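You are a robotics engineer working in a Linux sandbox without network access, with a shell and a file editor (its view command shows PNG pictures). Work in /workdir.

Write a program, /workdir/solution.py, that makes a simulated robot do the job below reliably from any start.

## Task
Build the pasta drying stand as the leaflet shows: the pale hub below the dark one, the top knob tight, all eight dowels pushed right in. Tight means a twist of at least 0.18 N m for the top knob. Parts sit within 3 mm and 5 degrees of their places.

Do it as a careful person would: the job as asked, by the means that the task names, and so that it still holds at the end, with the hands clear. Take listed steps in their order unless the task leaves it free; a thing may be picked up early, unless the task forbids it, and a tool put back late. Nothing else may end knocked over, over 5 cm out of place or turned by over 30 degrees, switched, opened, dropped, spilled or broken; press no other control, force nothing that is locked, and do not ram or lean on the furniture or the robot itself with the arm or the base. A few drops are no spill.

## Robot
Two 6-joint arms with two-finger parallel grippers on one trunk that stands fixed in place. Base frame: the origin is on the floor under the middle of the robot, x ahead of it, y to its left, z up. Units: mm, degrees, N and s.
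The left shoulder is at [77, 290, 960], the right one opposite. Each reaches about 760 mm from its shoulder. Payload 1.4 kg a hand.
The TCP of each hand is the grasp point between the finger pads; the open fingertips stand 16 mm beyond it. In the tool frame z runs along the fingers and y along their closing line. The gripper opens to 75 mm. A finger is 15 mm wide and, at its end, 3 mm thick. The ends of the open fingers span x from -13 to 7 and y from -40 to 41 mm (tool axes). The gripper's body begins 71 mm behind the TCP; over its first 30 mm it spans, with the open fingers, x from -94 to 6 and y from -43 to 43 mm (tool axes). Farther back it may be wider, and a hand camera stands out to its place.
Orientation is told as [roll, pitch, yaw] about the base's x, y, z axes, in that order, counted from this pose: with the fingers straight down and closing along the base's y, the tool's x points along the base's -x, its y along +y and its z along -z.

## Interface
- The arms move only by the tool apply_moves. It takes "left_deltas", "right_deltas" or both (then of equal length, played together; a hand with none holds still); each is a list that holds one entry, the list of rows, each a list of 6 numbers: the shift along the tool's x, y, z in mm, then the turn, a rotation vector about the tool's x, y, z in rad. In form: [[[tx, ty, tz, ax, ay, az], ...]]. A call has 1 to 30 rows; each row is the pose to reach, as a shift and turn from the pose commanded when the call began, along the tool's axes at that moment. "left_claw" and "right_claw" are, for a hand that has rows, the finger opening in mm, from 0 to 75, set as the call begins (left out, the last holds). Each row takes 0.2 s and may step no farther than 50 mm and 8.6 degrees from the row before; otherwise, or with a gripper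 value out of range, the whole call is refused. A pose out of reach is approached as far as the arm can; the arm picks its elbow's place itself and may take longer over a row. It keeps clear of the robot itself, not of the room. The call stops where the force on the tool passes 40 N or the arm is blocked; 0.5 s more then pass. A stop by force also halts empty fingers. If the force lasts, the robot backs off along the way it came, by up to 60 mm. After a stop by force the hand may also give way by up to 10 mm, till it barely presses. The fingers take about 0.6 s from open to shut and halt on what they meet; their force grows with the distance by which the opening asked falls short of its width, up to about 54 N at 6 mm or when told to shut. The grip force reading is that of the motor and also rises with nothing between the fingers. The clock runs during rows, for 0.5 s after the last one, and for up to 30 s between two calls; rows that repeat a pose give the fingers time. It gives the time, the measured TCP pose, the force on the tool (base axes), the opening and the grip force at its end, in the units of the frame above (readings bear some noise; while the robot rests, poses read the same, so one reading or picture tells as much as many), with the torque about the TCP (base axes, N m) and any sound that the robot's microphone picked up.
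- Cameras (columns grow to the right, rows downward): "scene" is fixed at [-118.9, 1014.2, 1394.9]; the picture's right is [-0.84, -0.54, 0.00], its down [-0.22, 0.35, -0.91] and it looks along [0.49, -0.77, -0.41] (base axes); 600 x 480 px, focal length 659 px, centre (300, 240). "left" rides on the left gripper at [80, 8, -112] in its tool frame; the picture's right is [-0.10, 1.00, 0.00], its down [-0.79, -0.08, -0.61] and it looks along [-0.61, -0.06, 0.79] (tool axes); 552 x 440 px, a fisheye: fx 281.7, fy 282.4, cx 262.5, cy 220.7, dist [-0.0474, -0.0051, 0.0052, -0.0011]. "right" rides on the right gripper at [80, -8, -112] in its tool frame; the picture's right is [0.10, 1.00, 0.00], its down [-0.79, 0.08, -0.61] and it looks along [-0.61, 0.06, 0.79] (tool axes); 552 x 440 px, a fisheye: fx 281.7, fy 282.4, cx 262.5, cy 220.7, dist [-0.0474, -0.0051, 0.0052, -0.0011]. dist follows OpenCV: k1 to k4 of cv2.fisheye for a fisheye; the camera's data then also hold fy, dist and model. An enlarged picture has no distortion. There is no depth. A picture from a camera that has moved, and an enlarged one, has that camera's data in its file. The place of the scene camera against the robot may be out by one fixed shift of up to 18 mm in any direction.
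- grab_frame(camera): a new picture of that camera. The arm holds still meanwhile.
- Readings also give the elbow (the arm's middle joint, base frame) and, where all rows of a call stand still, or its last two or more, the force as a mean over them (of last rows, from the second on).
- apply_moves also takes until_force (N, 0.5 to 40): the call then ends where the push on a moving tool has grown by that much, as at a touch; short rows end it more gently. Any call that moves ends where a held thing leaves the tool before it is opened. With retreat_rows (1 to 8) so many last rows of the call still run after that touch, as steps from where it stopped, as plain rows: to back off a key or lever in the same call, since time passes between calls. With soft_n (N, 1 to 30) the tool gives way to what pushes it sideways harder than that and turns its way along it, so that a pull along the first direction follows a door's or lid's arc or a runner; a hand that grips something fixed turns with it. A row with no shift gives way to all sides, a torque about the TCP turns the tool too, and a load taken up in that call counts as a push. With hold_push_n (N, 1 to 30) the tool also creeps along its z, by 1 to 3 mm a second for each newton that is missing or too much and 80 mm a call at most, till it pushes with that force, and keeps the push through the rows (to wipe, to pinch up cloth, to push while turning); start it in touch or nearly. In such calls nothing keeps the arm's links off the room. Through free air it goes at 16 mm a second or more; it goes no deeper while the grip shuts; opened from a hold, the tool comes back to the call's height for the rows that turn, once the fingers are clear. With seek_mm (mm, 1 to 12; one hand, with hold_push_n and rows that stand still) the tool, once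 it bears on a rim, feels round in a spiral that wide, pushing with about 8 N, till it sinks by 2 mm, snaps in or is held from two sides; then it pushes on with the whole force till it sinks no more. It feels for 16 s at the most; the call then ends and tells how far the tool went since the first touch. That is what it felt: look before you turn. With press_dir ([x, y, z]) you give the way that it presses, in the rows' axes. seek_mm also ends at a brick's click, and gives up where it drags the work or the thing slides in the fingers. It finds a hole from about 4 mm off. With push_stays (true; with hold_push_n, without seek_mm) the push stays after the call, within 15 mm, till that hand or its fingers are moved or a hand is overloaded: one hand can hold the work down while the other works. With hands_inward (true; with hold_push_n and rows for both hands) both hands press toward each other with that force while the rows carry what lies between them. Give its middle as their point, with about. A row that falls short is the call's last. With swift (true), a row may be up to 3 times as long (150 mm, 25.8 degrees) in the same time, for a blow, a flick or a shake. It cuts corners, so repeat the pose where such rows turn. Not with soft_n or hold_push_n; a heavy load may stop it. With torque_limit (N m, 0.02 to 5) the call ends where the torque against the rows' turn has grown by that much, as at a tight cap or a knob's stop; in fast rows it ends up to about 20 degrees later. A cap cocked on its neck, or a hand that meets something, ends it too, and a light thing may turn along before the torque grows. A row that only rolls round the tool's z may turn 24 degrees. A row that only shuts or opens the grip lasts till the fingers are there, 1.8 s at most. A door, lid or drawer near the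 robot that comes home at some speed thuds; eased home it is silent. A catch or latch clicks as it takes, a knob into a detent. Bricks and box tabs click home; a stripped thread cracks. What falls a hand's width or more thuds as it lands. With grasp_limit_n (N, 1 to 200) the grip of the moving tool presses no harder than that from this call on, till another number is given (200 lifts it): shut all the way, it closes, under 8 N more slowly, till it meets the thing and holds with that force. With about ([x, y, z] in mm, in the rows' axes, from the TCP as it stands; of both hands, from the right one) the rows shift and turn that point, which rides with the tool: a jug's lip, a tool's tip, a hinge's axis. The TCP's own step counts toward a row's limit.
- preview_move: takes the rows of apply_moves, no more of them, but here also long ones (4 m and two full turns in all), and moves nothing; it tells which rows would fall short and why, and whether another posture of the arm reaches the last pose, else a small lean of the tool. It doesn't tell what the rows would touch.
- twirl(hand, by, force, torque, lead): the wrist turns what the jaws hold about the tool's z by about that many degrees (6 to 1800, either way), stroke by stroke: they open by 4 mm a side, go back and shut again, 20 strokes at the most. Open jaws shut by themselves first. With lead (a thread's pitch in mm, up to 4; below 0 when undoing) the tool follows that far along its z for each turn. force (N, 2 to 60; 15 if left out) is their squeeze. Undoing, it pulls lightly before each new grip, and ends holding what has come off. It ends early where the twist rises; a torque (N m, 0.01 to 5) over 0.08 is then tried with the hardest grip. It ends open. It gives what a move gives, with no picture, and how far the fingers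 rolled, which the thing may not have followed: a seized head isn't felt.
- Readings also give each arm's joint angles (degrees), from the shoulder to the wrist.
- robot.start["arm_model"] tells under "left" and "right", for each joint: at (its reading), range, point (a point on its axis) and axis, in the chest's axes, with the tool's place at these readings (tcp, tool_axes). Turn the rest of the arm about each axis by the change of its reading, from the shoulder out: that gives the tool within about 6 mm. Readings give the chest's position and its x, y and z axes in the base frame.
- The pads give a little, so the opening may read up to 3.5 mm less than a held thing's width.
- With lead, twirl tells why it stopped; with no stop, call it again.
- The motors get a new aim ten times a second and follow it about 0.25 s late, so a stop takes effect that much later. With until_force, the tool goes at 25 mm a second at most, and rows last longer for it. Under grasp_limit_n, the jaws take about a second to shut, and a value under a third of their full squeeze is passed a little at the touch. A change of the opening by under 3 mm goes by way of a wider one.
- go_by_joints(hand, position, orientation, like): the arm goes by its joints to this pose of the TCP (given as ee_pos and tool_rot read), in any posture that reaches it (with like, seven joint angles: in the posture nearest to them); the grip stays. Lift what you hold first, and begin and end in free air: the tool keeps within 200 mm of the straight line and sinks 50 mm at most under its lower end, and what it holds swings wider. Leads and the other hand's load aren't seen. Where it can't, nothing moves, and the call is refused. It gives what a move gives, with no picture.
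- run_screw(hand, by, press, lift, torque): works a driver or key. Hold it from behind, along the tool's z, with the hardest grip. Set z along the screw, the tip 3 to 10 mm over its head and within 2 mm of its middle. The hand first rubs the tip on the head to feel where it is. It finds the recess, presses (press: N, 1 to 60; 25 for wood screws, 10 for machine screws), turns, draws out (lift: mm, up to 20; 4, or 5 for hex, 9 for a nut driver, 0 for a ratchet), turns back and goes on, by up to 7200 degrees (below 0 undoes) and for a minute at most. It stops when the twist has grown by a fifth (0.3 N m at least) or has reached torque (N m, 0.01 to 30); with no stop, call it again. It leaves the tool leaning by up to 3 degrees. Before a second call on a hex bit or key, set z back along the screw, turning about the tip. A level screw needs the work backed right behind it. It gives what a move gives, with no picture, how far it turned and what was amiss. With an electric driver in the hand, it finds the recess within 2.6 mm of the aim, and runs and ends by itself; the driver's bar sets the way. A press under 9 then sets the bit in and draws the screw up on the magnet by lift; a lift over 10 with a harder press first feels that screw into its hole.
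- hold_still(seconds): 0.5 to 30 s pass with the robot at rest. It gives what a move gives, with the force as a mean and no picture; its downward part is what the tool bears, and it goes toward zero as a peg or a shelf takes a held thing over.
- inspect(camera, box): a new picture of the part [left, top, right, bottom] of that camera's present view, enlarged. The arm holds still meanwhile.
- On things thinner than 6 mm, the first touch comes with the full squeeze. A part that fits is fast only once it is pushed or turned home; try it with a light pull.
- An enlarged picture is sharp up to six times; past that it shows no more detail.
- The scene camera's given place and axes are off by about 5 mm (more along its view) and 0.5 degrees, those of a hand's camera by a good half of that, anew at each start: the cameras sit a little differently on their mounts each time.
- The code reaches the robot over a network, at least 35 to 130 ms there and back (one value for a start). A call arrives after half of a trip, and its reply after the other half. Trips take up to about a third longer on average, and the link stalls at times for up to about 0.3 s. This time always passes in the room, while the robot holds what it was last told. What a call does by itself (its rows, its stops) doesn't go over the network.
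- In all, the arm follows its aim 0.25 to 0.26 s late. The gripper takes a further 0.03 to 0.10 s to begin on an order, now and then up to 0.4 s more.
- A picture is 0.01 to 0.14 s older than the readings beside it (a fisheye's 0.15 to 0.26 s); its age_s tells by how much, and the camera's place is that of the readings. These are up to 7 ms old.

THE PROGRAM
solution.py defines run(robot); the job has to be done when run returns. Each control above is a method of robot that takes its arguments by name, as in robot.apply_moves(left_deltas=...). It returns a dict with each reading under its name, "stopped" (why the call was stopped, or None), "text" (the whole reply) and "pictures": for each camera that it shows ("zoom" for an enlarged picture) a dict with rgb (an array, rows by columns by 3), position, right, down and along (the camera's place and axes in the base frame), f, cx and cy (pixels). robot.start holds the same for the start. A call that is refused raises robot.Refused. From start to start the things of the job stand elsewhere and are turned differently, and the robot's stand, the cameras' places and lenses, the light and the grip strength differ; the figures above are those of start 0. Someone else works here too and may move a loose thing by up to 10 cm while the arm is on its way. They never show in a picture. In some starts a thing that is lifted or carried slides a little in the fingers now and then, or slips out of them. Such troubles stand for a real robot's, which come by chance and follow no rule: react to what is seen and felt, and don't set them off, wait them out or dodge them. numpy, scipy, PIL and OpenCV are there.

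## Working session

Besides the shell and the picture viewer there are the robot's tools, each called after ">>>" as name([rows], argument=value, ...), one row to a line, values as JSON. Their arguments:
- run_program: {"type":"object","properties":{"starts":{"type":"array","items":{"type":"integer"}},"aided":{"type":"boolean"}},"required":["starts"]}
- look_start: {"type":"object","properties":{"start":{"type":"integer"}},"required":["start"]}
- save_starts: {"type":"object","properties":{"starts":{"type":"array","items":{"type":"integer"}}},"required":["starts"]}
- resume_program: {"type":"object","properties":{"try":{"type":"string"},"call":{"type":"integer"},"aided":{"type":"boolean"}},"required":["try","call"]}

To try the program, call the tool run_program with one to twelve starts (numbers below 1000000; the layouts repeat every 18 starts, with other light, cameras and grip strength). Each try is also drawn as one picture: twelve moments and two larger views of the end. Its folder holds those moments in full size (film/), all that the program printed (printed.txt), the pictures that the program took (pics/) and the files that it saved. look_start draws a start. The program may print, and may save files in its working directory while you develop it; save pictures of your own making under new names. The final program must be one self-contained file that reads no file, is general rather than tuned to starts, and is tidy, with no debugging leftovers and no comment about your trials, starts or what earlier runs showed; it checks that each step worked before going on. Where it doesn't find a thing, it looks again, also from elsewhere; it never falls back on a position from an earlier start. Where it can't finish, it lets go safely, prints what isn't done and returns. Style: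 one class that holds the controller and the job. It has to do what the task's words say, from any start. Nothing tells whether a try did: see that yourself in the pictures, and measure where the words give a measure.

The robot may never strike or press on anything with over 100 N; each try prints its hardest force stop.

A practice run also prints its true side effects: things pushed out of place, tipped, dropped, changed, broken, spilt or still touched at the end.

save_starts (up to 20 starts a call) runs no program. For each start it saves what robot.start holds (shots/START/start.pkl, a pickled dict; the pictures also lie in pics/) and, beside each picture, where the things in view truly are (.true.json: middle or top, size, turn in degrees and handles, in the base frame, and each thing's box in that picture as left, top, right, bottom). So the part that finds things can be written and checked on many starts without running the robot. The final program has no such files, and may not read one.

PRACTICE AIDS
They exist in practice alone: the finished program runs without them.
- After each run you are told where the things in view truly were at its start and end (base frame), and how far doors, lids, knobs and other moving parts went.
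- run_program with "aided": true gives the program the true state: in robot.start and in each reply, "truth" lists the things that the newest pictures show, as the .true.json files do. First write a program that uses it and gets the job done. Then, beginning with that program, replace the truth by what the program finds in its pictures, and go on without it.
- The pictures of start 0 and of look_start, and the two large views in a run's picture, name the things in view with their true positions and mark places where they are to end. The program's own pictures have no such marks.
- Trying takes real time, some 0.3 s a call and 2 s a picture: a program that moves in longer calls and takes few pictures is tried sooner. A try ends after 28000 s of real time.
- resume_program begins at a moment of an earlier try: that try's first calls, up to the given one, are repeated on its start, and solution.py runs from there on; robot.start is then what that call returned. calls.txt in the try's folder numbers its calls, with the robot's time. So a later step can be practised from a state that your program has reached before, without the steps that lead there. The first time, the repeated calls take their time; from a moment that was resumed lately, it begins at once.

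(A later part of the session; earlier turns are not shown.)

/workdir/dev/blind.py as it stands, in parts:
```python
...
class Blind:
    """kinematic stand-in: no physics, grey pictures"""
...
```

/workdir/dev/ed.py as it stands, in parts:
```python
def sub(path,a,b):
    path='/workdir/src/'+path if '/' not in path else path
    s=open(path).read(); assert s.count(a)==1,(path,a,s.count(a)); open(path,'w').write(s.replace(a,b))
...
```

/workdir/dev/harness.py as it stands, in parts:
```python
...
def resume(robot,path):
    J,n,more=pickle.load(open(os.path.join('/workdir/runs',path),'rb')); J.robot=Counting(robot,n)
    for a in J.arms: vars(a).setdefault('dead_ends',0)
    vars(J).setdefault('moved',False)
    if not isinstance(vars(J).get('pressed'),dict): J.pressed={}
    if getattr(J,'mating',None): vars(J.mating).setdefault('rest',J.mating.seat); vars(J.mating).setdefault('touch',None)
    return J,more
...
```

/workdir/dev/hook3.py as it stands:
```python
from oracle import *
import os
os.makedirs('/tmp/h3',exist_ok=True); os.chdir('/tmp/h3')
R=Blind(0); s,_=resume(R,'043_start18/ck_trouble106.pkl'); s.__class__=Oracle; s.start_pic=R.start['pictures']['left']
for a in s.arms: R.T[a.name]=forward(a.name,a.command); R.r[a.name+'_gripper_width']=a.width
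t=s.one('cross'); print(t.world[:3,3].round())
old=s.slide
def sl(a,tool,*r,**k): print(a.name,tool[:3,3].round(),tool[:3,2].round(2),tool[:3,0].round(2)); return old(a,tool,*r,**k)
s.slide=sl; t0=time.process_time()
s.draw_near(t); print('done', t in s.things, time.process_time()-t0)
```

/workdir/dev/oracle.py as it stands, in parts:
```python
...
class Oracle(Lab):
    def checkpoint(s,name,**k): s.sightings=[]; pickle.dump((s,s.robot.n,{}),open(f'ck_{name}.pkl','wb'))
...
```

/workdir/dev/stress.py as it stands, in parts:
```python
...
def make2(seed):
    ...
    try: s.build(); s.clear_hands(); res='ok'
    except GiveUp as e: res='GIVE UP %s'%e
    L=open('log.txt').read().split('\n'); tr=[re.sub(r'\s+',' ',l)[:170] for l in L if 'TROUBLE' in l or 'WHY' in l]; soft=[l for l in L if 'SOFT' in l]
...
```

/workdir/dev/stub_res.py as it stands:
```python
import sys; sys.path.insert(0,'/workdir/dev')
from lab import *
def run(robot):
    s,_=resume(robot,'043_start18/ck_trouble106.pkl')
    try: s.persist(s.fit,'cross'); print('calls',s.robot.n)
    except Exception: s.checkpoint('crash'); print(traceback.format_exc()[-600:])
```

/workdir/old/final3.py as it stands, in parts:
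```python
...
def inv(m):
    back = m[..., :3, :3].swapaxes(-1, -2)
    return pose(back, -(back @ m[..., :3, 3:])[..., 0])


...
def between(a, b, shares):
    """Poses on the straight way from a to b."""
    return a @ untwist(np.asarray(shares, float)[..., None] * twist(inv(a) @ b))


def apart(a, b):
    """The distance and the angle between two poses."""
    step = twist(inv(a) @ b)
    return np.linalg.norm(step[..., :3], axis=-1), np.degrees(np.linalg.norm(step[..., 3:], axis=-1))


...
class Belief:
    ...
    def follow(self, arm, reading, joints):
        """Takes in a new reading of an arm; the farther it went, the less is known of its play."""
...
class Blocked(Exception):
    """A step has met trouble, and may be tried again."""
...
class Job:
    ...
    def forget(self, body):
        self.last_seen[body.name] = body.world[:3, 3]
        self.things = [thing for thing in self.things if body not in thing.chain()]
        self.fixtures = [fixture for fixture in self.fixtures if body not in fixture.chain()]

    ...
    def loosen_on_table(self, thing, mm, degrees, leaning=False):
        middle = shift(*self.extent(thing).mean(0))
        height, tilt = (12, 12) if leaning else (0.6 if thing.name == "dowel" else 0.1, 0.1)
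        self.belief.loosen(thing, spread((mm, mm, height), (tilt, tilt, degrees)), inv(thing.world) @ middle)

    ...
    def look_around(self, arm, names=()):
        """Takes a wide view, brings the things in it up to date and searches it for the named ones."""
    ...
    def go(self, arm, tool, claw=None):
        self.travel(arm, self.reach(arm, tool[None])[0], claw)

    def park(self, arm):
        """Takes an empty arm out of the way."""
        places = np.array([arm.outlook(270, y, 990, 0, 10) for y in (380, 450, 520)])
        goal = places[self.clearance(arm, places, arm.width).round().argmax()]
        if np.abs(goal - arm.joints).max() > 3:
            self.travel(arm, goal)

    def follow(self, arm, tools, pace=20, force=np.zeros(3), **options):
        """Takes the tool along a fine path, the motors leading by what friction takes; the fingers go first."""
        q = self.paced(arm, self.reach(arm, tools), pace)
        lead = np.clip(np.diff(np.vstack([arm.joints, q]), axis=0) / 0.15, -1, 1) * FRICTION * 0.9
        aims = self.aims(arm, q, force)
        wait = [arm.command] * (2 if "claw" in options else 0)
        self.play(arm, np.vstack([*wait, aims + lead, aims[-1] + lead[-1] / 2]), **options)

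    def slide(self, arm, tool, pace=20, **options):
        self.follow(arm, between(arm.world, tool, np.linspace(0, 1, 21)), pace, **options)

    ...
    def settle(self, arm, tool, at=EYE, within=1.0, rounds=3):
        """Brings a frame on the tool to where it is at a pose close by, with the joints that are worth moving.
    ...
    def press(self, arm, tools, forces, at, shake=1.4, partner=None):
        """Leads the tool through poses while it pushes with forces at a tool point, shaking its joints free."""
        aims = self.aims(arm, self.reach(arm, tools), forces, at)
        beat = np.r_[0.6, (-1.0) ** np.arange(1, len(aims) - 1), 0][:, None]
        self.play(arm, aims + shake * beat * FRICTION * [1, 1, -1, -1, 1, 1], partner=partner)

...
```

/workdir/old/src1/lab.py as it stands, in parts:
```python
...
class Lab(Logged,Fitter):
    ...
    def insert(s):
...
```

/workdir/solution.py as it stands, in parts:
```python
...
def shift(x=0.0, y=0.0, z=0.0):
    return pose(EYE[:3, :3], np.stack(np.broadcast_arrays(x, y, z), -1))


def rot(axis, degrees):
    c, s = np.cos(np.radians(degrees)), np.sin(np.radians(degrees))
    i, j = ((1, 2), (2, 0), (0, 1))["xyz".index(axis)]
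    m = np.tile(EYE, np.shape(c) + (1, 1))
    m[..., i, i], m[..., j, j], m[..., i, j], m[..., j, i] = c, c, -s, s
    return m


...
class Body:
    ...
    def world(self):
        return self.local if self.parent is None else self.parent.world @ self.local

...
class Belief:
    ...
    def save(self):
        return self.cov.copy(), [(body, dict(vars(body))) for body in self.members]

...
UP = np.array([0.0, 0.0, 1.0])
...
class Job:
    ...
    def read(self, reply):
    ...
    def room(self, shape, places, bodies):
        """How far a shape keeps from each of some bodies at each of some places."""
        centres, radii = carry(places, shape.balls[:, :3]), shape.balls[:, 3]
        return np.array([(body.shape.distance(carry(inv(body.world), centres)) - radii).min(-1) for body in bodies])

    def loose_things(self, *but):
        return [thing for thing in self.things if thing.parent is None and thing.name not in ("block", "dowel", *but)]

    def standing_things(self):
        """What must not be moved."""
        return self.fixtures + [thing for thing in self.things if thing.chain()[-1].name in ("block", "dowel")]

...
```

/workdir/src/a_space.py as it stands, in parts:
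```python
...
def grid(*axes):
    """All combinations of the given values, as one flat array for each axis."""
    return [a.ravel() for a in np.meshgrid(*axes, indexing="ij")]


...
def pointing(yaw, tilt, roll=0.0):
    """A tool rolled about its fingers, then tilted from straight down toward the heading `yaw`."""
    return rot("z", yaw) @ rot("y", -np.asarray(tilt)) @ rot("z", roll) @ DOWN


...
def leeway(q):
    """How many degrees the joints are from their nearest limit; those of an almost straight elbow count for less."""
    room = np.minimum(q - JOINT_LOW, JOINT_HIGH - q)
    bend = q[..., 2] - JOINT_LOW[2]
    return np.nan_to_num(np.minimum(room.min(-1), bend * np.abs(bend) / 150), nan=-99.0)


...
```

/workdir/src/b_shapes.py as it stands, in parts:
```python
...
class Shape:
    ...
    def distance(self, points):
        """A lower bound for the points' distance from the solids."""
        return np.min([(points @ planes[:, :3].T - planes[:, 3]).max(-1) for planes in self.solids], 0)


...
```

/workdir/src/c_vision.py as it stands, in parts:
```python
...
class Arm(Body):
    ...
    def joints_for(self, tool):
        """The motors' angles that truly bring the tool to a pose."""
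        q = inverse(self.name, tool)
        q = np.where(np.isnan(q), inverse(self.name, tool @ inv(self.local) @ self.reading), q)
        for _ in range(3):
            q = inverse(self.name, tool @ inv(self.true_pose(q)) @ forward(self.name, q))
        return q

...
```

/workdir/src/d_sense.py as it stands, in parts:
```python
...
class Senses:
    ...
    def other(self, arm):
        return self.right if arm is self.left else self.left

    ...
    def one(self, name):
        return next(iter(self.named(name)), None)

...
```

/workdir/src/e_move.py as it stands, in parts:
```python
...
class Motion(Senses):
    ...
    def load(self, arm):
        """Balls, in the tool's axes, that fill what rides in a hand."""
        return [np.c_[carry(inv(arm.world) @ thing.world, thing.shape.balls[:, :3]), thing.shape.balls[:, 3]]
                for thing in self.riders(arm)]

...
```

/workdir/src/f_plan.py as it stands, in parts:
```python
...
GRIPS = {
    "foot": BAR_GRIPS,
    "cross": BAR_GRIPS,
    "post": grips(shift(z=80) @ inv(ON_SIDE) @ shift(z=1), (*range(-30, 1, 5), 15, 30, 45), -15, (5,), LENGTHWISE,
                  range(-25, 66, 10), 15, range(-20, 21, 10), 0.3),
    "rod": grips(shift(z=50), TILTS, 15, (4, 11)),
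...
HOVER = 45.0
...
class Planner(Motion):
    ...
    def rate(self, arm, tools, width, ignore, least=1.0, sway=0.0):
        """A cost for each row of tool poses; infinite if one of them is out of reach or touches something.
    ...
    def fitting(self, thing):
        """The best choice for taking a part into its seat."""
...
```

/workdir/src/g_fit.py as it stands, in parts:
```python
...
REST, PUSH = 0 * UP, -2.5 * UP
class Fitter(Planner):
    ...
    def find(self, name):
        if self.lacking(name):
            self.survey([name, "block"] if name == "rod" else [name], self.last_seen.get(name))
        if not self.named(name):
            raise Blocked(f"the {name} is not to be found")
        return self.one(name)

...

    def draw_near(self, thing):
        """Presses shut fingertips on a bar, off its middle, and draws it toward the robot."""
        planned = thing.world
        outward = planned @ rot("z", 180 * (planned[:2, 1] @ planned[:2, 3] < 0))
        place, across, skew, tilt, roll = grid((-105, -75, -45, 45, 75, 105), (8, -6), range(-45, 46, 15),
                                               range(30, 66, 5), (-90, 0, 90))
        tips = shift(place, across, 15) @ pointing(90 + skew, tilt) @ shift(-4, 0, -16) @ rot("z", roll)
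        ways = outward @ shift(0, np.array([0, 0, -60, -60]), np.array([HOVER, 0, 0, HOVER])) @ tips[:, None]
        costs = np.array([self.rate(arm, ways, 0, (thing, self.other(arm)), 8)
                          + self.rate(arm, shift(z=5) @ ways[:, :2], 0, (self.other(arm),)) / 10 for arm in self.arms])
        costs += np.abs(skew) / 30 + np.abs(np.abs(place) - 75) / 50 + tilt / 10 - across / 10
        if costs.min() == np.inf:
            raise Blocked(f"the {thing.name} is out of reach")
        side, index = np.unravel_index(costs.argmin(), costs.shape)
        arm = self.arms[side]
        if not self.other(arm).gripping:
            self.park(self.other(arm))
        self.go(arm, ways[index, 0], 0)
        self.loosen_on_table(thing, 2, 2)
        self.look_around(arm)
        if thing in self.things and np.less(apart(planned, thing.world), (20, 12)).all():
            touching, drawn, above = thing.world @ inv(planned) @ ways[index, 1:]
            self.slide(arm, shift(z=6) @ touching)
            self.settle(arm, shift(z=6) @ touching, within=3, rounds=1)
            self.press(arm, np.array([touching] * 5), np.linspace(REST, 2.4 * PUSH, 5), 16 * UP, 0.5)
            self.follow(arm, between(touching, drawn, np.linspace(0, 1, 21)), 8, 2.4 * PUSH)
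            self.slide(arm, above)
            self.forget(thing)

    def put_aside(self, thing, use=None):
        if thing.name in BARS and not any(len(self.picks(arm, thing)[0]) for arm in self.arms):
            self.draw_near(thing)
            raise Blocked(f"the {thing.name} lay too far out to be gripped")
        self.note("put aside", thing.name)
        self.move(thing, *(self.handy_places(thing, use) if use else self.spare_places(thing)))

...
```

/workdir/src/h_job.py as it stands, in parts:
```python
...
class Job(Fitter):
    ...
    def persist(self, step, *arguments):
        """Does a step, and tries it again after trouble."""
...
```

View /workdir/runs/044_start18/film.png

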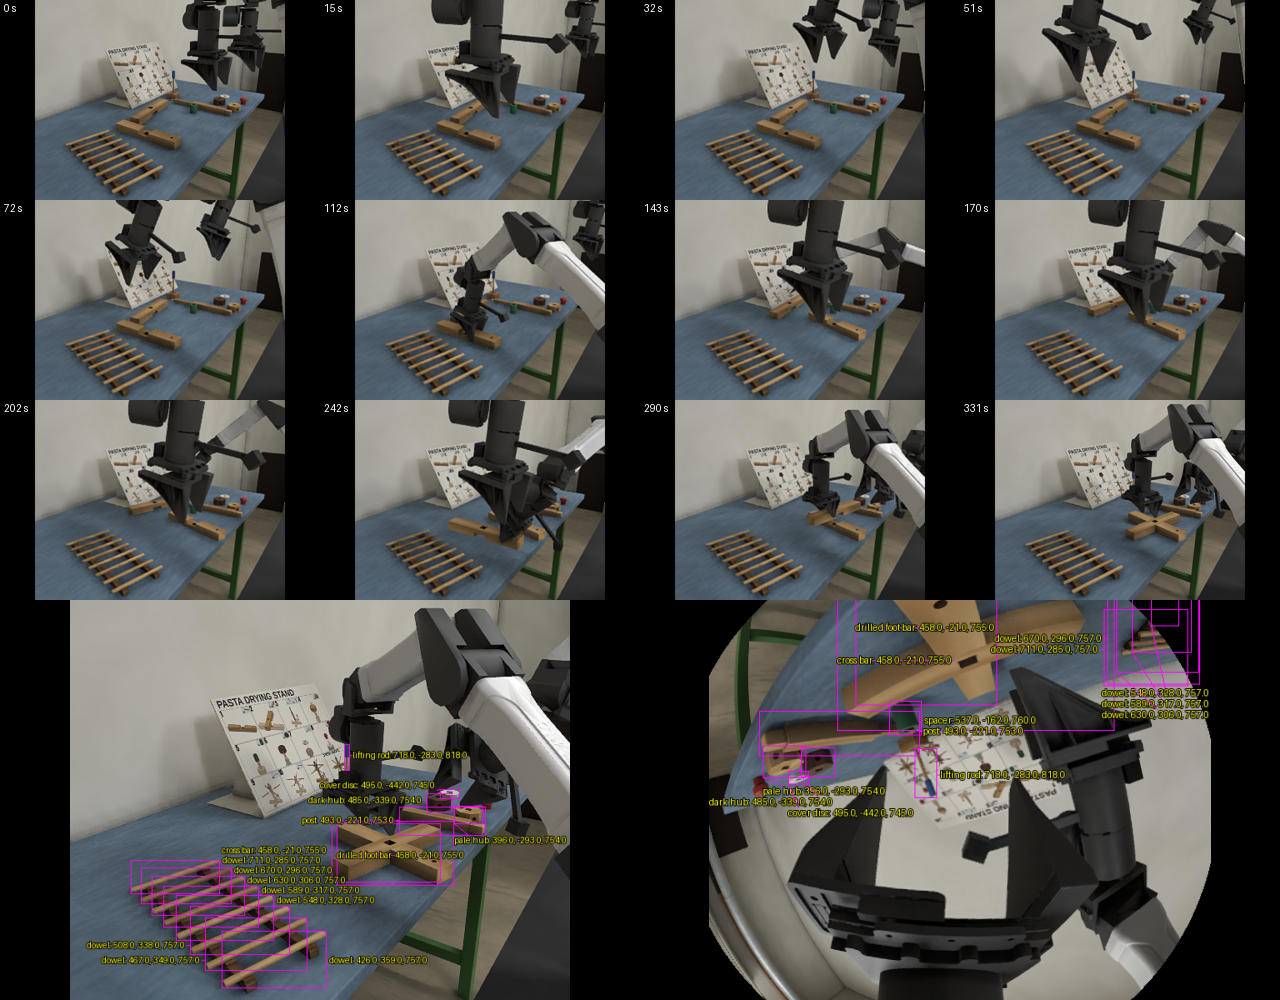

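```bash
cd /workdir && python3 - <<'E'
import sys; sys.path.insert(0,'dev')
from ed import sub
sub('g_fit.py','''        costs += np.abs(skew) / 30 + np.abs(np.abs(place) - 75) / 50 + tilt / 10 - across / 10
''','''        costs += np.abs(skew) / 30 + np.abs(np.abs(place) - 75) / 50 + tilt / 10 - across / 10
        swung = outward @ shift(place, -60) @ rot("z", -place / 5) @ shift(-place)
        costs += np.where(self.room(thing.shape, swung, self.standing_things()).min(0) < 0, np.inf, 0)
        costs += 3 * (self.room(thing.shape, swung, self.loose_things(thing.name)) < 5).sum(0)
''')
E
python3 build.py && python3 dev/lint.py solution.py 120; cp solution.py old/final3.py; cd dev; python3 hook3.py 2>&1 | tail -4
cat > early.py <<'E'
from stress import *
import h_job
seed=int(sys.argv[1]); say=print; sys.modules['h_job'].print=lambda *a:0
s,moved=make2(seed); drags=[]
fg=s.forget
def draw(t):
    drags.append((t.name,t.world[:2,3].round().tolist())); p=t.world; keep=s.things,s.fixtures
    Job.draw_near(s,t); s.things,s.fixtures=keep
    n=p[:2,1]*np.sign(p[:2,1]@p[:2,3]); t.local=shift(*(-35*n))@p
s.draw_near=draw
try:
    s.persist(s.lay_foot); s.persist(s.fit,'cross'); res='ok'
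except GiveUp as e: res='GIVE UP %s'%e
L=open('log.txt').read().split('\n'); tr=[re.sub(r'\s+',' ',l)[:90] for l in L if 'TROUBLE' in l]
say(seed,'L%d'%(seed%18),res,moved,drags,tr[:3],flush=True)
E
(for k in 0 18 36 54 72 90 108 126 7 25 43 8 26 44 12 30 48 1 19 37 6 24 9 27 4 22; do echo $k; done | xargs -P 2 -n1 python3 early.py > /tmp/early.txt 2>&1 &) ; cd ..; python3 - <<'E'
from PIL import Image, ImageDraw
W=Image.new('RGB',(520*3,400))
for i,k in enumerate((47,51,49)):
    im=Image.open(f'runs/042_start{k}/film.png').convert('RGB').crop((60,600,580,1000)); ImageDraw.Draw(im).text((5,5),str(k),fill=(255,0,0)); W.paste(im,(520*i,0))
W.save('dev/ends42.png')
E
grep -n "go_by_joints" runs/042_start49/calls.txt; ls runs/042_start49/film
```

```text
2548 lines, longest 120
unused []
0 long
[734. -97. 756.]
right [723. -23. 789.] [ 0.82  0.09 -0.56] [-0.11  0.99  0.  ]
right [663. -29. 827.] [ 0.82  0.09 -0.56] [-0.11  0.99  0.  ]
done False 1.3695920959999999
1:1 1.3 s go_by_joints
6:6 5.0 s go_by_joints
700:700 1039.8 s go_by_joints
980:980 1378.8 s go_by_joints
1451:1451 1913.1 s go_by_joints
1458:1458 1920.5 s go_by_joints
00_0s.png
01_48s.png
02_153s.png
03_233s.png
04_358s.png
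05_544s.png
06_832s.png
07_1033s.png
08_1271s.png
09_1561s.png
10_2128s.png
11_2412s.png
```

View /workdir/dev/ends42.png

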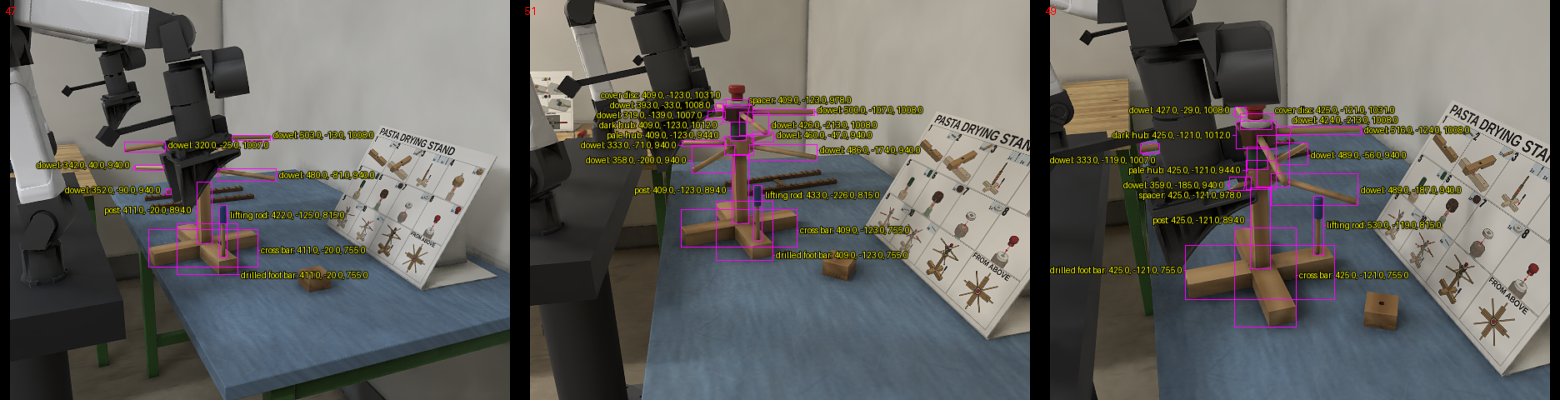

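View /workdir/runs/042_start49/film.png

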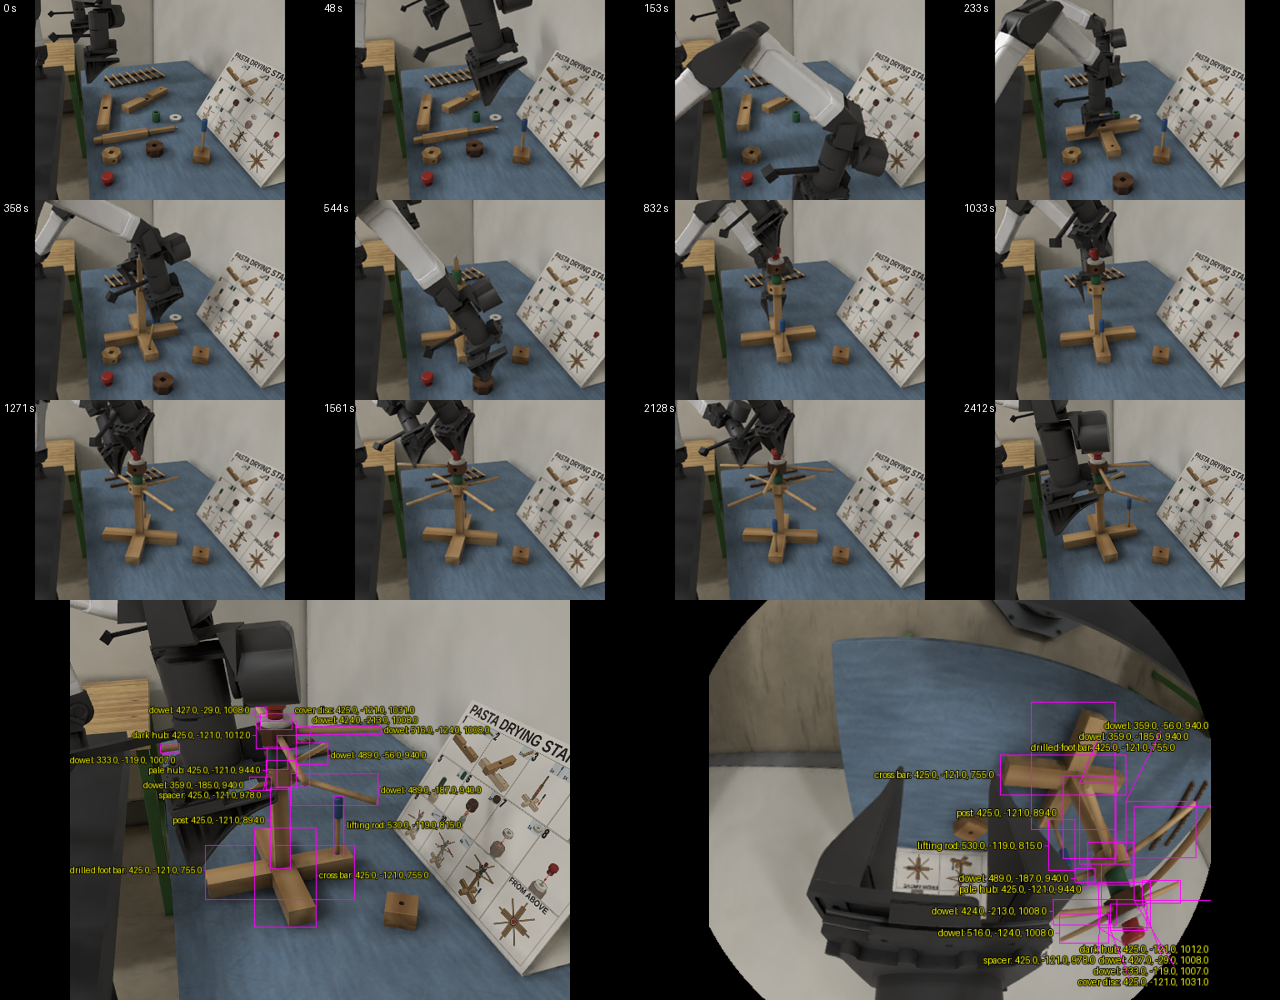

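```bash
cd /workdir && sed "s/s.persist(s.fit,'cross');/s.persist(s.fit,'cross'); s.persist(s.fit,'post');/" dev/stub_res.py > solution.py; cat /tmp/early.txt
```

```text
(no output)
```

>>> resume_program(try="043_start18", call=106, aided=true)

```text
start 18: the program ran to its end; ended at 486 s after 188 calls; force stops 0; side effects: none; picture: runs/045_start18/film.png
truly, at the start (base frame, mm): drilled foot bar middle [567.0, 143.0, 755.0], turned -180.0 degrees; cross bar middle [686.0, -41.0, 755.0], turned -83.0 degrees; post middle [538.0, -225.0, 753.0], turned -91.0 degrees; lifting rod middle [718.0, -283.0, 818.0], turned -176.0 degrees; pale hub middle [396.0, -293.0, 754.0], turned -86.0 degrees; dowel middle [426.0, 359.0, 757.0], turned 165.0 degrees; dowel middle [467.0, 349.0, 757.0], turned 165.0 degrees; dowel middle [508.0, 338.0, 757.0], turned 165.0 degrees; dowel middle [548.0, 328.0, 757.0], turned 165.0 degrees; dark hub middle [485.0, -339.0, 754.0], turned -63.0 degrees; dowel middle [589.0, 317.0, 757.0], turned 165.0 degrees; dowel middle [630.0, 306.0, 757.0], turned 165.0 degrees; dowel middle [670.0, 296.0, 757.0], turned 165.0 degrees; dowel middle [711.0, 285.0, 757.0], turned 165.0 degrees; spacer middle [537.0, -162.0, 760.0], turned 55.0 degrees; cover disc middle [495.0, -442.0, 745.0], turned 15.0 degrees
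truly, at the end (base frame, mm): drilled foot bar middle [433.0, -24.0, 755.0], turned 161.0 degrees; cross bar middle [735.0, -95.0, 755.0], turned -83.0 degrees; post middle [538.0, -225.0, 753.0], turned -91.0 degrees; lifting rod middle [718.0, -283.0, 818.0], turned -176.0 degrees; pale hub middle [396.0, -293.0, 754.0], turned -86.0 degrees; dowel middle [426.0, 359.0, 757.0], turned 165.0 degrees; dowel middle [467.0, 349.0, 757.0], turned 165.0 degrees; dowel middle [508.0, 338.0, 757.0], turned 165.0 degrees; dowel middle [548.0, 328.0, 757.0], turned 165.0 degrees; dark hub middle [485.0, -339.0, 754.0], turned -63.0 degrees; dowel middle [589.0, 317.0, 757.0], turned 165.0 degrees; dowel middle [630.0, 306.0, 757.0], turned 165.0 degrees; dowel middle [670.0, 296.0, 757.0], turned 165.0 degrees; dowel middle [711.0, 285.0, 757.0], turned 165.0 degrees; spacer middle [537.0, -162.0, 760.0], turned 55.0 degrees; cover disc middle [495.0, -442.0, 745.0], turned 15.0 degrees
Trouble: the cross lay too far out to be gripped
Trouble: the cross lay too far out to be gripped
Trouble: the cross lay too far out to be gripped
Trouble: the cross lay too far out to be gripped
Trouble: the cross lay too far out to be gripped
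Trouble: the cross lay too far out to be gripped
Trouble: the cross lay too far out to be gripped
Trouble: the cross lay too far out to be gripped
Trouble: the cross lay too far out to be gripped
Trouble: the cross lay too far out to be gripped
Trouble: the cross lay too far out to be gripped
Trouble: the cross lay too far out to be gripped
Traceback (most recent call last):
  File "solution.py", line 5, in run
    try: s.persist(s.fit,'cross'); s.persist(s.fit,'post'); print('calls',s.robot.n)
         ~~~~~~~~~^^^^^^^^^^^^^^^
  File "/workdir/src/h_job.py", line 363, in persist
    raise GiveUp(reason)
d_sense.GiveUp: the cross lay too far out to be gripped
```

```bash
cd /workdir && cp old/final3.py solution.py; sed -n 1,32p runs/045_start18/log.txt | cut -c1-130; grep "plan\|aside\|TROUBLE\|pick\|DONE" runs/045_start18/log.txt | cut -c1-120; cat /tmp/early.txt
```

```text
106 153.2 plan cross None inf
107 160.3 play r 17 {'right_claw': 0.0} F [-7. -3.  2.] w 0.0 at [721.  -19.7 836.8] 
109 161.3 wide r:pos90 r:cro96
110 163.2 play r 5  F [0. 0. 0.] w 0.0 at [720.9 -19.9 789.8] 
111 164.4 play r 3  F [ 2.  1. -1.] w 0.0 at [722.3 -20.7 791.3] 
112 165.9 play r 5  F [-7. -2.  6.] w 0.0 at [719.1 -22.5 777.8] 
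113 169.9 play r 17  F [4. 0. 1.] w 0.0 at [653.3 -38.5 751.4] 
114 171.9 play r 7  F [ 2.  0. -1.] w 0.0 at [664.3 -30.4 823.6] 
114 171.9 CHECKPOINT trouble114
114 171.9 TROUBLE the cross lay too far out to be gripped Blocked < fit put_aside
115 172.9 play r 2  F [1. 0. 1.] w 0.0 at [664.5 -31.5 823.3] 
116 173.8 play r 2 {'right_claw': 44.0} F [1. 0. 0.] w 44.6 at [664.3 -31.2 823.2] 
117 175.2 play r 4  F [ 1. -1. -1.] w 44.6 at [631.8 -34.5 842. ] 
118 179.5 play r 17 {'right_claw': 75.0} F [-3. -3. -3.] w 75.1 at [500.  -85.6 986.5] 
120 180.5 wide r:spa93 r:dow100 r:blo97 r:rod90 r:pos71 MISSED foot
121 180.5 identify foot [754. -96.] foot False [0.47 0.46 0.43]
121 180.5 question foot [460.15 -28.87] bare False found False
122 180.5 identify cross [700. -90.] cross True [1.42 0.88 0.61]
122 180.5 plan cross None inf
123 189.3 play r 17 {'right_claw': 0.0} F [ 1.  1. -0.] w 0.2 at [720.6 -20.5 837.9] 
125 190.4 wide r:pos92 r:cro99
126 192.2 play r 5  F [-4. -2.  2.] w 0.2 at [722.3 -20.7 790.2] 
127 193.4 play r 3  F [ 2.  2. -0.] w 0.2 at [722.8 -21.4 791.2] 
128 195.0 play r 5  F [2. 2. 6.] w 0.2 at [718.6 -23.5 777.6] 
129 199.0 play r 17  F [4. 1. 0.] w 0.2 at [652.2 -37.2 751.1] 
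130 200.9 play r 7  F [-1. -2. -0.] w 0.2 at [664.6 -29.9 824.3] 
130 200.9 CHECKPOINT trouble130
130 200.9 TROUBLE the cross lay too far out to be gripped Blocked < fit put_aside
131 201.9 play r 2  F [1. 0. 1.] w 0.2 at [664.9 -30.9 824. ] 
132 202.9 play r 2 {'right_claw': 44.0} F [ 0.  1. -0.] w 44.7 at [665.  -31.4 824. ] 
133 204.3 play r 4  F [ 2.  0. -2.] w 44.7 at [632.4 -32.9 845.4] 
134 208.3 play r 17 {'right_claw': 75.0} F [4. 2. 1.] w 75.0 at [499.4 -87.1 986.7] 
106 153.2 plan cross None inf
114 171.9 TROUBLE the cross lay too far out to be gripped Blocked < fit put_aside
122 180.5 plan cross None inf
130 200.9 TROUBLE the cross lay too far out to be gripped Blocked < fit put_aside
138 209.4 plan cross None inf
145 228.3 TROUBLE the cross lay too far out to be gripped Blocked < fit put_aside
153 236.7 plan cross None inf
160 255.0 TROUBLE the cross lay too far out to be gripped Blocked < fit put_aside
168 263.6 plan cross None inf
176 281.6 TROUBLE the cross lay too far out to be gripped Blocked < fit put_aside
184 290.0 plan cross None inf
192 309.6 TROUBLE the cross lay too far out to be gripped Blocked < fit put_aside
200 318.2 plan cross None inf
207 337.8 TROUBLE the cross lay too far out to be gripped Blocked < fit put_aside
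215 346.3 plan cross None inf
223 366.6 TROUBLE the cross lay too far out to be gripped Blocked < fit put_aside
234 375.0 plan cross None inf
242 397.4 TROUBLE the cross lay too far out to be gripped Blocked < fit put_aside
254 405.9 plan cross None inf
262 428.8 TROUBLE the cross lay too far out to be gripped Blocked < fit put_aside
270 437.2 plan cross None inf
277 456.7 TROUBLE the cross lay too far out to be gripped Blocked < fit put_aside
286 465.2 plan cross None inf
294 486.4 TROUBLE the cross lay too far out to be gripped Blocked < fit put_aside
18 L0 ok  [('cross', [686.0, -43.0])] ['100 39.8 TROUBLE the cross lay too far out to be gripped Blocked < fit put_aside']
0 L0 ok  [('cross', [688.0, -44.0])] ['101 39.2 TROUBLE the cross lay too far out to be gripped Blocked < fit put_aside']
54 L0 ok  [] []
36 L0 ok  [('cross', [684.0, -43.0])] ['101 39.6 TROUBLE the cross lay too far out to be gripped Blocked < fit put_aside']
72 L0 ok  [('cross', [681.0, -46.0])] ['100 39.2 TROUBLE the cross lay too far out to be gripped Blocked < fit put_aside']
90 L0 ok  [] []
126 L0 ok disc->[ 438. -466.] [] []
108 L0 ok knob->[ 399. -483.] [('cross', [685.0, -41.0])] ['101 39.6 TROUBLE the cross lay too far out to be gripped Blocked < fit put_aside']
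7 L7 ok  [] []
25 L7 ok  [] []
8 L8 ok disc->[ 487. -452.] [] []
43 L7 ok  [] []
44 L8 ok  [] []
26 L8 ok  [] []
12 L12 ok  [] []
30 L12 ok  [] []
48 L12 ok spacer->[378. 133.] [] []
1 L1 ok  [] []
```

```bash
cd /workdir && pkill -f early.py; pkill xargs; python3 - <<'E'
import json,glob,numpy as np
for r in ('039_start18','043_start54','042_start54','044_start18'):
    for f in sorted(glob.glob(f'runs/{r}/pics/*_left.json')+glob.glob(f'runs/{r}/pics/*_right.json')):
        j=json.load(open(f)); p=j['position']
        if p[0]>600 and p[2]<830 and abs(p[1])<320 and int(f.split('/')[-1].split('_')[0])<190:
            s=1 if 'left' in f.split('/')[-1] else -1
            R,D,A=map(np.array,(j['right'],j['down'],j['along'])); y=R*0.995-s*0.08*D-s*0.06*A
            print(r,f.split('/')[-1],p,'roll %.1f'%np.degrees(np.arcsin(y[2])))
E
cat > dev/hook4.py <<'E'
from oracle import *
import os
os.makedirs('/tmp/h3',exist_ok=True); os.chdir('/tmp/h3')
R=Blind(0); s,_=resume(R,'043_start18/ck_trouble106.pkl'); s.__class__=Oracle
t=s.one('cross'); outward=t.world@rot("z", 180 * (t.world[:2, 1] @ t.world[:2, 3] < 0))
place, skew, tilt, roll = grid((-115,-95, -75, -45, 45, 75, 95,115), range(-45, 46, 15), range(35, 71, 5), (-90, 90))
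hooks = shift(place, 30, 15) @ pointing(90 + skew, tilt) @ shift(-6.4, 0, 4) @ rot("z", roll)
for H in (45,25):
  ways = outward @ shift(0, np.array([0, 0, -65, -55]), np.array([H, 0, 0, H])) @ hooks[:, None]
  for a in s.arms:
    ok=leeway(a.joints_for(ways)).min(-1)>1.2; print(H,a.name,'reach',ok.sum(),sorted(set(tilt[ok].tolist())))
    for least in (8,3):
        c=np.isfinite(s.rate(a,ways,0,(t,s.other(a)),least)); print('  ',least,c.sum(),sorted(set(zip(place[c].tolist(),tilt[c].tolist())))[:9])
    c=np.isfinite(s.rate(a,ways,0,(t,s.other(a),*[f for f in s.fixtures if f.name=='leaflet']),8)); print('   no leaflet',c.sum())
    c=np.isfinite(s.rate(a,ways[:,:2],0,(s.other(a),*[f for f in s.fixtures+s.things if f is not t]),0)); print('   bar only',c.sum())
f=[f for f in s.fixtures if f.name=='leaflet'][0]
print([ (y,f.shape.distance(np.array([770.,y,770])).round()) for y in (-200,-150,-100,-50,0,50)])
E
cd dev; python3 hook4.py 2>&1 | tail -24
```

```text
042_start54 120_left.json [658.6, 131.1, 802.2] roll 31.1
042_start54 163_right.json [706.8, -294.3, 822.6] roll -34.6
45 left reach 6 [65, 70]
   8 5 [(-115, 65), (-115, 70)]
   3 5 [(-115, 65), (-115, 70)]
   no leaflet 5
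   bar only 2
45 right reach 113 [55, 60, 65, 70]
   8 0 []
   3 3 [(-75, 70), (-45, 65), (-45, 70)]
   no leaflet 10
   bar only 69
25 left reach 6 [65, 70]
   8 5 [(-115, 65), (-115, 70)]
   3 5 [(-115, 65), (-115, 70)]
   no leaflet 5
   bar only 2
25 right reach 113 [55, 60, 65, 70]
   8 0 []
   3 3 [(-75, 70), (-45, 65), (-45, 70)]
   no leaflet 10
   bar only 69
[(-200, np.float64(14.0)), (-150, np.float64(14.0)), (-100, np.float64(14.0)), (-50, np.float64(14.0)), (0, np.float64(32.0)), (50, np.float64(81.0))]
```

```bash
cd /workdir && grep -n "default_rng\|random" src/*.py | head -4; python3 - <<'E'
import json,glob,numpy as np
for r in ('039_start18','043_start54'):
    for f in sorted(glob.glob(f'runs/{r}/pics/*_left.json')):
        j=json.load(open(f)); p=j['position']
        if p[0]>560 and p[2]<860 and int(f.split('/')[-1].split('_')[0])<150:
            R,D,A=map(np.array,(j['right'],j['down'],j['along'])); y=R*0.995-0.08*D-0.06*A
            print(r,f.split('/')[-1],p,'roll %.1f'%np.degrees(np.arcsin(y[2])))
p='src/g_fit.py'; t=open(p).read()
a=t.index('    def draw_near'); b=t.index('    def put_aside')
t=t[:a]+'''    def drawing(self, thing):
        """An arm, and the poses by which its shut fingers draw one end of a bar toward the robot.

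        They hook behind its far edge if they reach that far, and bear on its top if not."""
        outward = thing.world @ rot("z", 180 * (thing.world[:2, 1] @ thing.world[:2, 3] < 0))
        place, hook, skew, tilt, roll = grid((-105, -75, -45, 45, 75, 105), (0, 1), range(-45, 46, 15),
                                             range(30, 66, 5), (-90, 0, 90))
        tools = shift(place, 12 + 18 * hook, 15) @ pointing(90 + skew, tilt) @ shift(-4 - 2 * hook, 0, 20 * hook - 16)
        strokes = shift(0, np.outer(30 + 32 * hook, [0, 0, -1, -1]), HOVER * np.array([1, 0, 0, 1]))
        ways = outward @ strokes @ (tools @ rot("z", roll))[:, None]
        swung = outward @ shift(place, -30 - 32 * hook) @ rot("z", -place * (1 + hook) / 10) @ shift(-place)
        cost = np.abs(skew) / 30 + np.abs(np.abs(place) - 75) / 50 + tilt / 5 - 3 * hook
        cost += (self.room(thing.shape, swung, self.loose_things(thing.name)) < 5).sum(0)
        cost[self.room(thing.shape, swung, self.standing_things()).min(0) < 0] = np.inf
        cost += np.random.default_rng(self.tries).uniform(0, self.tries / 2, len(cost))
        costs = np.array([cost + self.rate(arm, ways, 0, (thing, self.other(arm)), 8)
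                          + self.rate(arm, shift(z=5) @ ways[:, :2], 0, (self.other(arm),)) / 10 for arm in self.arms])
        if costs.min() == np.inf:
            raise Blocked(f"the {thing.name} is out of reach")
        side, index = np.unravel_index(costs.argmin(), costs.shape)
        return self.arms[side], ways[index]

    def draw_near(self, thing):
        """Draws a bar nearer that lies too far out to be gripped. It has to be found anew afterwards."""
        planned, (arm, way) = thing.world, self.drawing(thing)
        if not self.other(arm).gripping:
            self.park(self.other(arm))
        self.go(arm, way[0], 0)
        self.loosen_on_table(thing, 2, 2)
        self.look_around(arm)
        if thing in self.things and np.less(apart(planned, thing.world), (20, 12)).all():
            touching, drawn, above = thing.world @ inv(planned) @ way[1:]
            self.slide(arm, shift(z=5) @ touching)
            self.settle(arm, shift(z=5) @ touching, within=3, rounds=1)
            self.press(arm, np.array([touching] * 5), np.linspace(REST, 2.4 * PUSH, 5), 16 * UP, 0.5)
            self.follow(arm, between(touching, drawn, np.linspace(0, 1, 21)), 6, 2.4 * PUSH)
            self.slide(arm, above)
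            self.forget(thing)

'''+t[b:]
open(p,'w').write(t)
E
python3 build.py && python3 dev/lint.py solution.py 120; cp solution.py old/final3.py; cd dev; python3 hook3.py 2>&1 | tail -4; sed "s#043_start18/ck_trouble106#043_start54/ck_02#" hook3.py > hook5.py; python3 hook5.py | tail -4; cd ..
cat > solution.py <<'E'
import sys; sys.path.insert(0,'/workdir/dev')
from lab import *
import f_plan, h_job
def run(robot):
    s,_=resume(robot,'043_start54/ck_02.pkl'); h_job.ATTEMPTS=4
    g,c=f_plan.GRIPS['cross']; k=np.abs(g[:,2,1])<0.1; f_plan.GRIPS['cross']=(g[k],c[k])
    def step():
        t=s.find('cross'); print('cross at',t.world[:2,3].round(),np.degrees(np.arctan2(t.world[1,0],t.world[0,0])).round())
        s.put_aside(t, lambda t: s.fitting(t).cost)
    try: s.persist(step); print('calls',s.robot.n)
    except Exception: s.checkpoint('crash'); print(traceback.format_exc()[-300:])
E
cp solution.py dev/stub_54.py
```

```text
src/e_move.py:58:        ends, load, random = np.array([arm.joints, goal]), self.load(arm), np.random.default_rng(self.setbacks)
src/e_move.py:70:        around = np.vstack([ends, ends.mean(0), arm.rest])[random.integers(4, size=500)]
src/e_move.py:71:        raised = shift(*random.normal([0, 0, 60], 60, (250, 3)).T) @ forward(arm.name, around[:250])
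src/e_move.py:75:                          around[250:] + random.normal(0, 1, (250, 6)) * 130 / LEVERS])
039_start18 113_left.json [662.3, 153.9, 842.7] roll 23.0
039_start18 124_left.json [666.6, 153.4, 848.3] roll 24.1
043_start54 116_left.json [654.8, 171.0, 843.0] roll 21.9
043_start54 128_left.json [657.1, 172.8, 837.4] roll 22.4
2555 lines, longest 120
unused []
0 long
[734. -97. 756.]
right [ 744. -171.  789.] [ 0.77  0.08 -0.63] [ 0.11 -0.99 -0.  ]
right [ 714. -175.  828.] [ 0.77  0.08 -0.63] [ 0.11 -0.99 -0.  ]
done False 0.555577271
[685. -42. 755.]
right [ 731. -112.  776.] [ 0.7   0.09 -0.71] [-0.13  0.99 -0.  ]
right [ 670. -120.  816.] [ 0.7   0.09 -0.71] [-0.13  0.99 -0.  ]
done False 0.679929885
```

>>> resume_program(try="043_start54", call=95, aided=true)

```text
start 54: the program ran to its end; ended at 205 s after 47 calls; force stops 0; side effects: none; picture: runs/046_start54/film.png
truly, at the start (base frame, mm): drilled foot bar middle [567.0, 143.0, 755.0], turned -180.0 degrees; cross bar middle [686.0, -41.0, 755.0], turned -83.0 degrees; post middle [538.0, -225.0, 753.0], turned -91.0 degrees; lifting rod middle [718.0, -283.0, 818.0], turned -176.0 degrees; pale hub middle [396.0, -293.0, 754.0], turned -86.0 degrees; dowel middle [426.0, 359.0, 757.0], turned 165.0 degrees; dowel middle [467.0, 349.0, 757.0], turned 165.0 degrees; dowel middle [508.0, 338.0, 757.0], turned 165.0 degrees; dowel middle [548.0, 328.0, 757.0], turned 165.0 degrees; dark hub middle [485.0, -339.0, 754.0], turned -63.0 degrees; dowel middle [589.0, 317.0, 757.0], turned 165.0 degrees; dowel middle [630.0, 306.0, 757.0], turned 165.0 degrees; dowel middle [670.0, 296.0, 757.0], turned 165.0 degrees; dowel middle [711.0, 285.0, 757.0], turned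 165.0 degrees; spacer middle [537.0, -162.0, 760.0], turned 55.0 degrees; cover disc middle [495.0, -442.0, 745.0], turned 15.0 degrees
truly, at the end (base frame, mm): drilled foot bar middle [461.0, -28.0, 755.0], turned 165.0 degrees; cross bar middle [471.0, 180.0, 755.0], turned 180.0 degrees; post middle [538.0, -225.0, 753.0], turned -91.0 degrees; lifting rod middle [718.0, -283.0, 818.0], turned -176.0 degrees; pale hub middle [396.0, -293.0, 754.0], turned -86.0 degrees; dowel middle [426.0, 359.0, 757.0], turned 165.0 degrees; dowel middle [467.0, 349.0, 757.0], turned 165.0 degrees; dowel middle [508.0, 338.0, 757.0], turned 165.0 degrees; dowel middle [548.0, 328.0, 757.0], turned 165.0 degrees; dark hub middle [485.0, -339.0, 754.0], turned -63.0 degrees; dowel middle [589.0, 317.0, 757.0], turned 165.0 degrees; dowel middle [630.0, 306.0, 757.0], turned 165.0 degrees; dowel middle [670.0, 296.0, 757.0], turned 165.0 degrees; dowel middle [711.0, 285.0, 757.0], turned 165.0 degrees; spacer middle [537.0, -162.0, 760.0], turned 55.0 degrees; cover disc middle [495.0, -442.0, 745.0], turned 15.0 degrees
cross at [685. -42.] -83.0
Trouble: the cross lay too far out to be gripped
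cross at [657. -46.] 76.0
calls 142
```

```bash
cd /workdir && cp old/final3.py solution.py; sed -n 1,40p runs/046_start54/log.txt | cut -c1-130; grep "plan\|aside\|TROUBLE\|pick\|DONE" runs/046_start54/log.txt | cut -c1-120
```

```text
96 141.8 play l 15  F [ 1. -1.  0.] w 61.5 at [275.  379.  992.4] 
97 145.8 play r 17 {'right_claw': 0.0} F [-11.  -3.   1.] w 0.0 at [ 730.6 -114.1  824.1] 
99 146.8 wide r:cro99 r:pos78
100 148.6 play r 5  F [-5. -2.  2.] w 0.0 at [ 731.5 -112.3  782.8] 
101 149.8 play r 3  F [ 4.  1. -1.] w 0.0 at [ 730.5 -113.2  775.3] 
102 151.5 play r 5  F [3. 1. 7.] w 0.0 at [ 725.1 -114.8  766.2] 
103 156.9 play r 24  F [ 1. -1.  5.] w 0.0 at [ 669.9 -122.6  767. ] 
104 158.7 play r 6  F [ 2. -0. -1.] w 0.0 at [ 670.9 -120.3  816.5] 
104 158.7 CHECKPOINT trouble104
104 158.7 TROUBLE the cross lay too far out to be gripped Blocked < step put_aside
105 159.7 play r 2  F [-1. -0.  0.] w 0.0 at [ 670.8 -121.2  815.7] 
106 160.7 play r 2 {'right_claw': 44.0} F [-1. -1. -0.] w 44.4 at [ 670.6 -121.4  815.6] 
107 162.1 play r 4  F [ 4.  1. -1.] w 44.4 at [ 642.5 -125.   840.3] 
108 165.9 play r 16 {'right_claw': 75.0} F [-3. -2. -3.] w 75.1 at [500.5 -85.6 986.8] 
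110 167.0 wide r:spa100 r:foo100 r:blo98 r:rod79 r:pos62 MISSED dowel
111 167.0 identify dowel [601. 213.] dowel False [0.48]
112 167.0 identify dowel [478. 246.] dowel False [0.46]
113 167.0 identify dowel [505. 333.] dowel True [0.93 0.93 0.43]
113 167.0 question dowel [507.93 339.16] bare False found True
114 167.0 identify cross [631. -57.] cross True [1.42 0.82 0.33]
114 167.0 put aside cross
115 173.2 play r 11 {'right_claw': 66.0} F [-6. -1.  1.] w 66.1 at [ 636.8 -126.3  811.6] 
117 174.3 wide r:spa95 r:foo77 r:dow100 r:dow85 r:dow75 r:cro97
118 174.3 look r:cro100 r:fin92 r:fin96
119 176.5 play r 5  F [ 1. -0.  0.] w 66.1 at [ 636.8 -127.5  770.4] 
120 177.7 play r 3  F [ 4. -0. -0.] w 66.1 at [ 638.5 -126.7  771.3] 
122 178.8 look r:cro99 r:fin74 r:fin100
123 180.3 play r 3  F [-2. -0. -0.] w 66.1 at [ 637.1 -127.3  759.6] 
123 180.3 pick error cross [-0.17  0.55  0.36  0.63  0.    0.03]
124 181.8 play r 1 {'grasp_limit_n': 200, 'right_claw': 0.0} F [-2. -1.  0.] w 43.7 at [ 637.  -126.9  759.8] 
125 183.4 play r 5  F [ 7.  1. -4.] w 43.7 at [ 635.9 -126.6  799.5] 
127 184.4 wide r:spa95 r:foo81 r:pos92 r:cro100
128 184.4 look r:cro99 r:fin75 r:fin96
128 184.4 held error [-0.42 -0.02 -0.12  1.15 -0.13 -0.29]
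129 191.4 play r 29  F [ 2.  1. -1.] w 43.7 at [389.9 184.2 815.4] 
131 192.5 wide r:spa75 r:dow85 r:foo91 r:dow77 r:dow53 r:blo77 r:pos50 r:dow91 r:dow87 r:dow68 r:dow70 r:cro100 MISSED rod
132 192.5 look r:cro99 r:fin81 r:fin96
133 192.5 wide r:spa79 r:dow88 r:foo91 r:dow77 r:dow52 r:blo77 r:pos57 r:dow89 r:dow87 r:dow52 r:dow72 r:cro100 MISSED rod
134 196.2 play r 5  F [-1. -4. -2.] w 43.7 at [386.7 179.6 768.2] 
135 197.4 play r 3  F [ 0. -1. -3.] w 43.7 at [387.4 179.7 765.2] 
104 158.7 TROUBLE the cross lay too far out to be gripped Blocked < step put_aside
114 167.0 put aside cross
123 180.3 pick error cross [-0.17  0.55  0.36  0.63  0.    0.03]
142 204.2 DONE step cpu 8 12:45
```

```bash
cd /workdir && sed "s#043_start54/ck_02#043_start18/ck_trouble106#; s/ATTEMPTS=4/ATTEMPTS=6/; /f_plan.GRIPS/d" dev/stub_54.py > solution.py; cat solution.py | head -6
```

```text
import sys; sys.path.insert(0,'/workdir/dev')
from lab import *
import f_plan, h_job
def run(robot):
    s,_=resume(robot,'043_start18/ck_trouble106.pkl'); h_job.ATTEMPTS=6
    def step():
```

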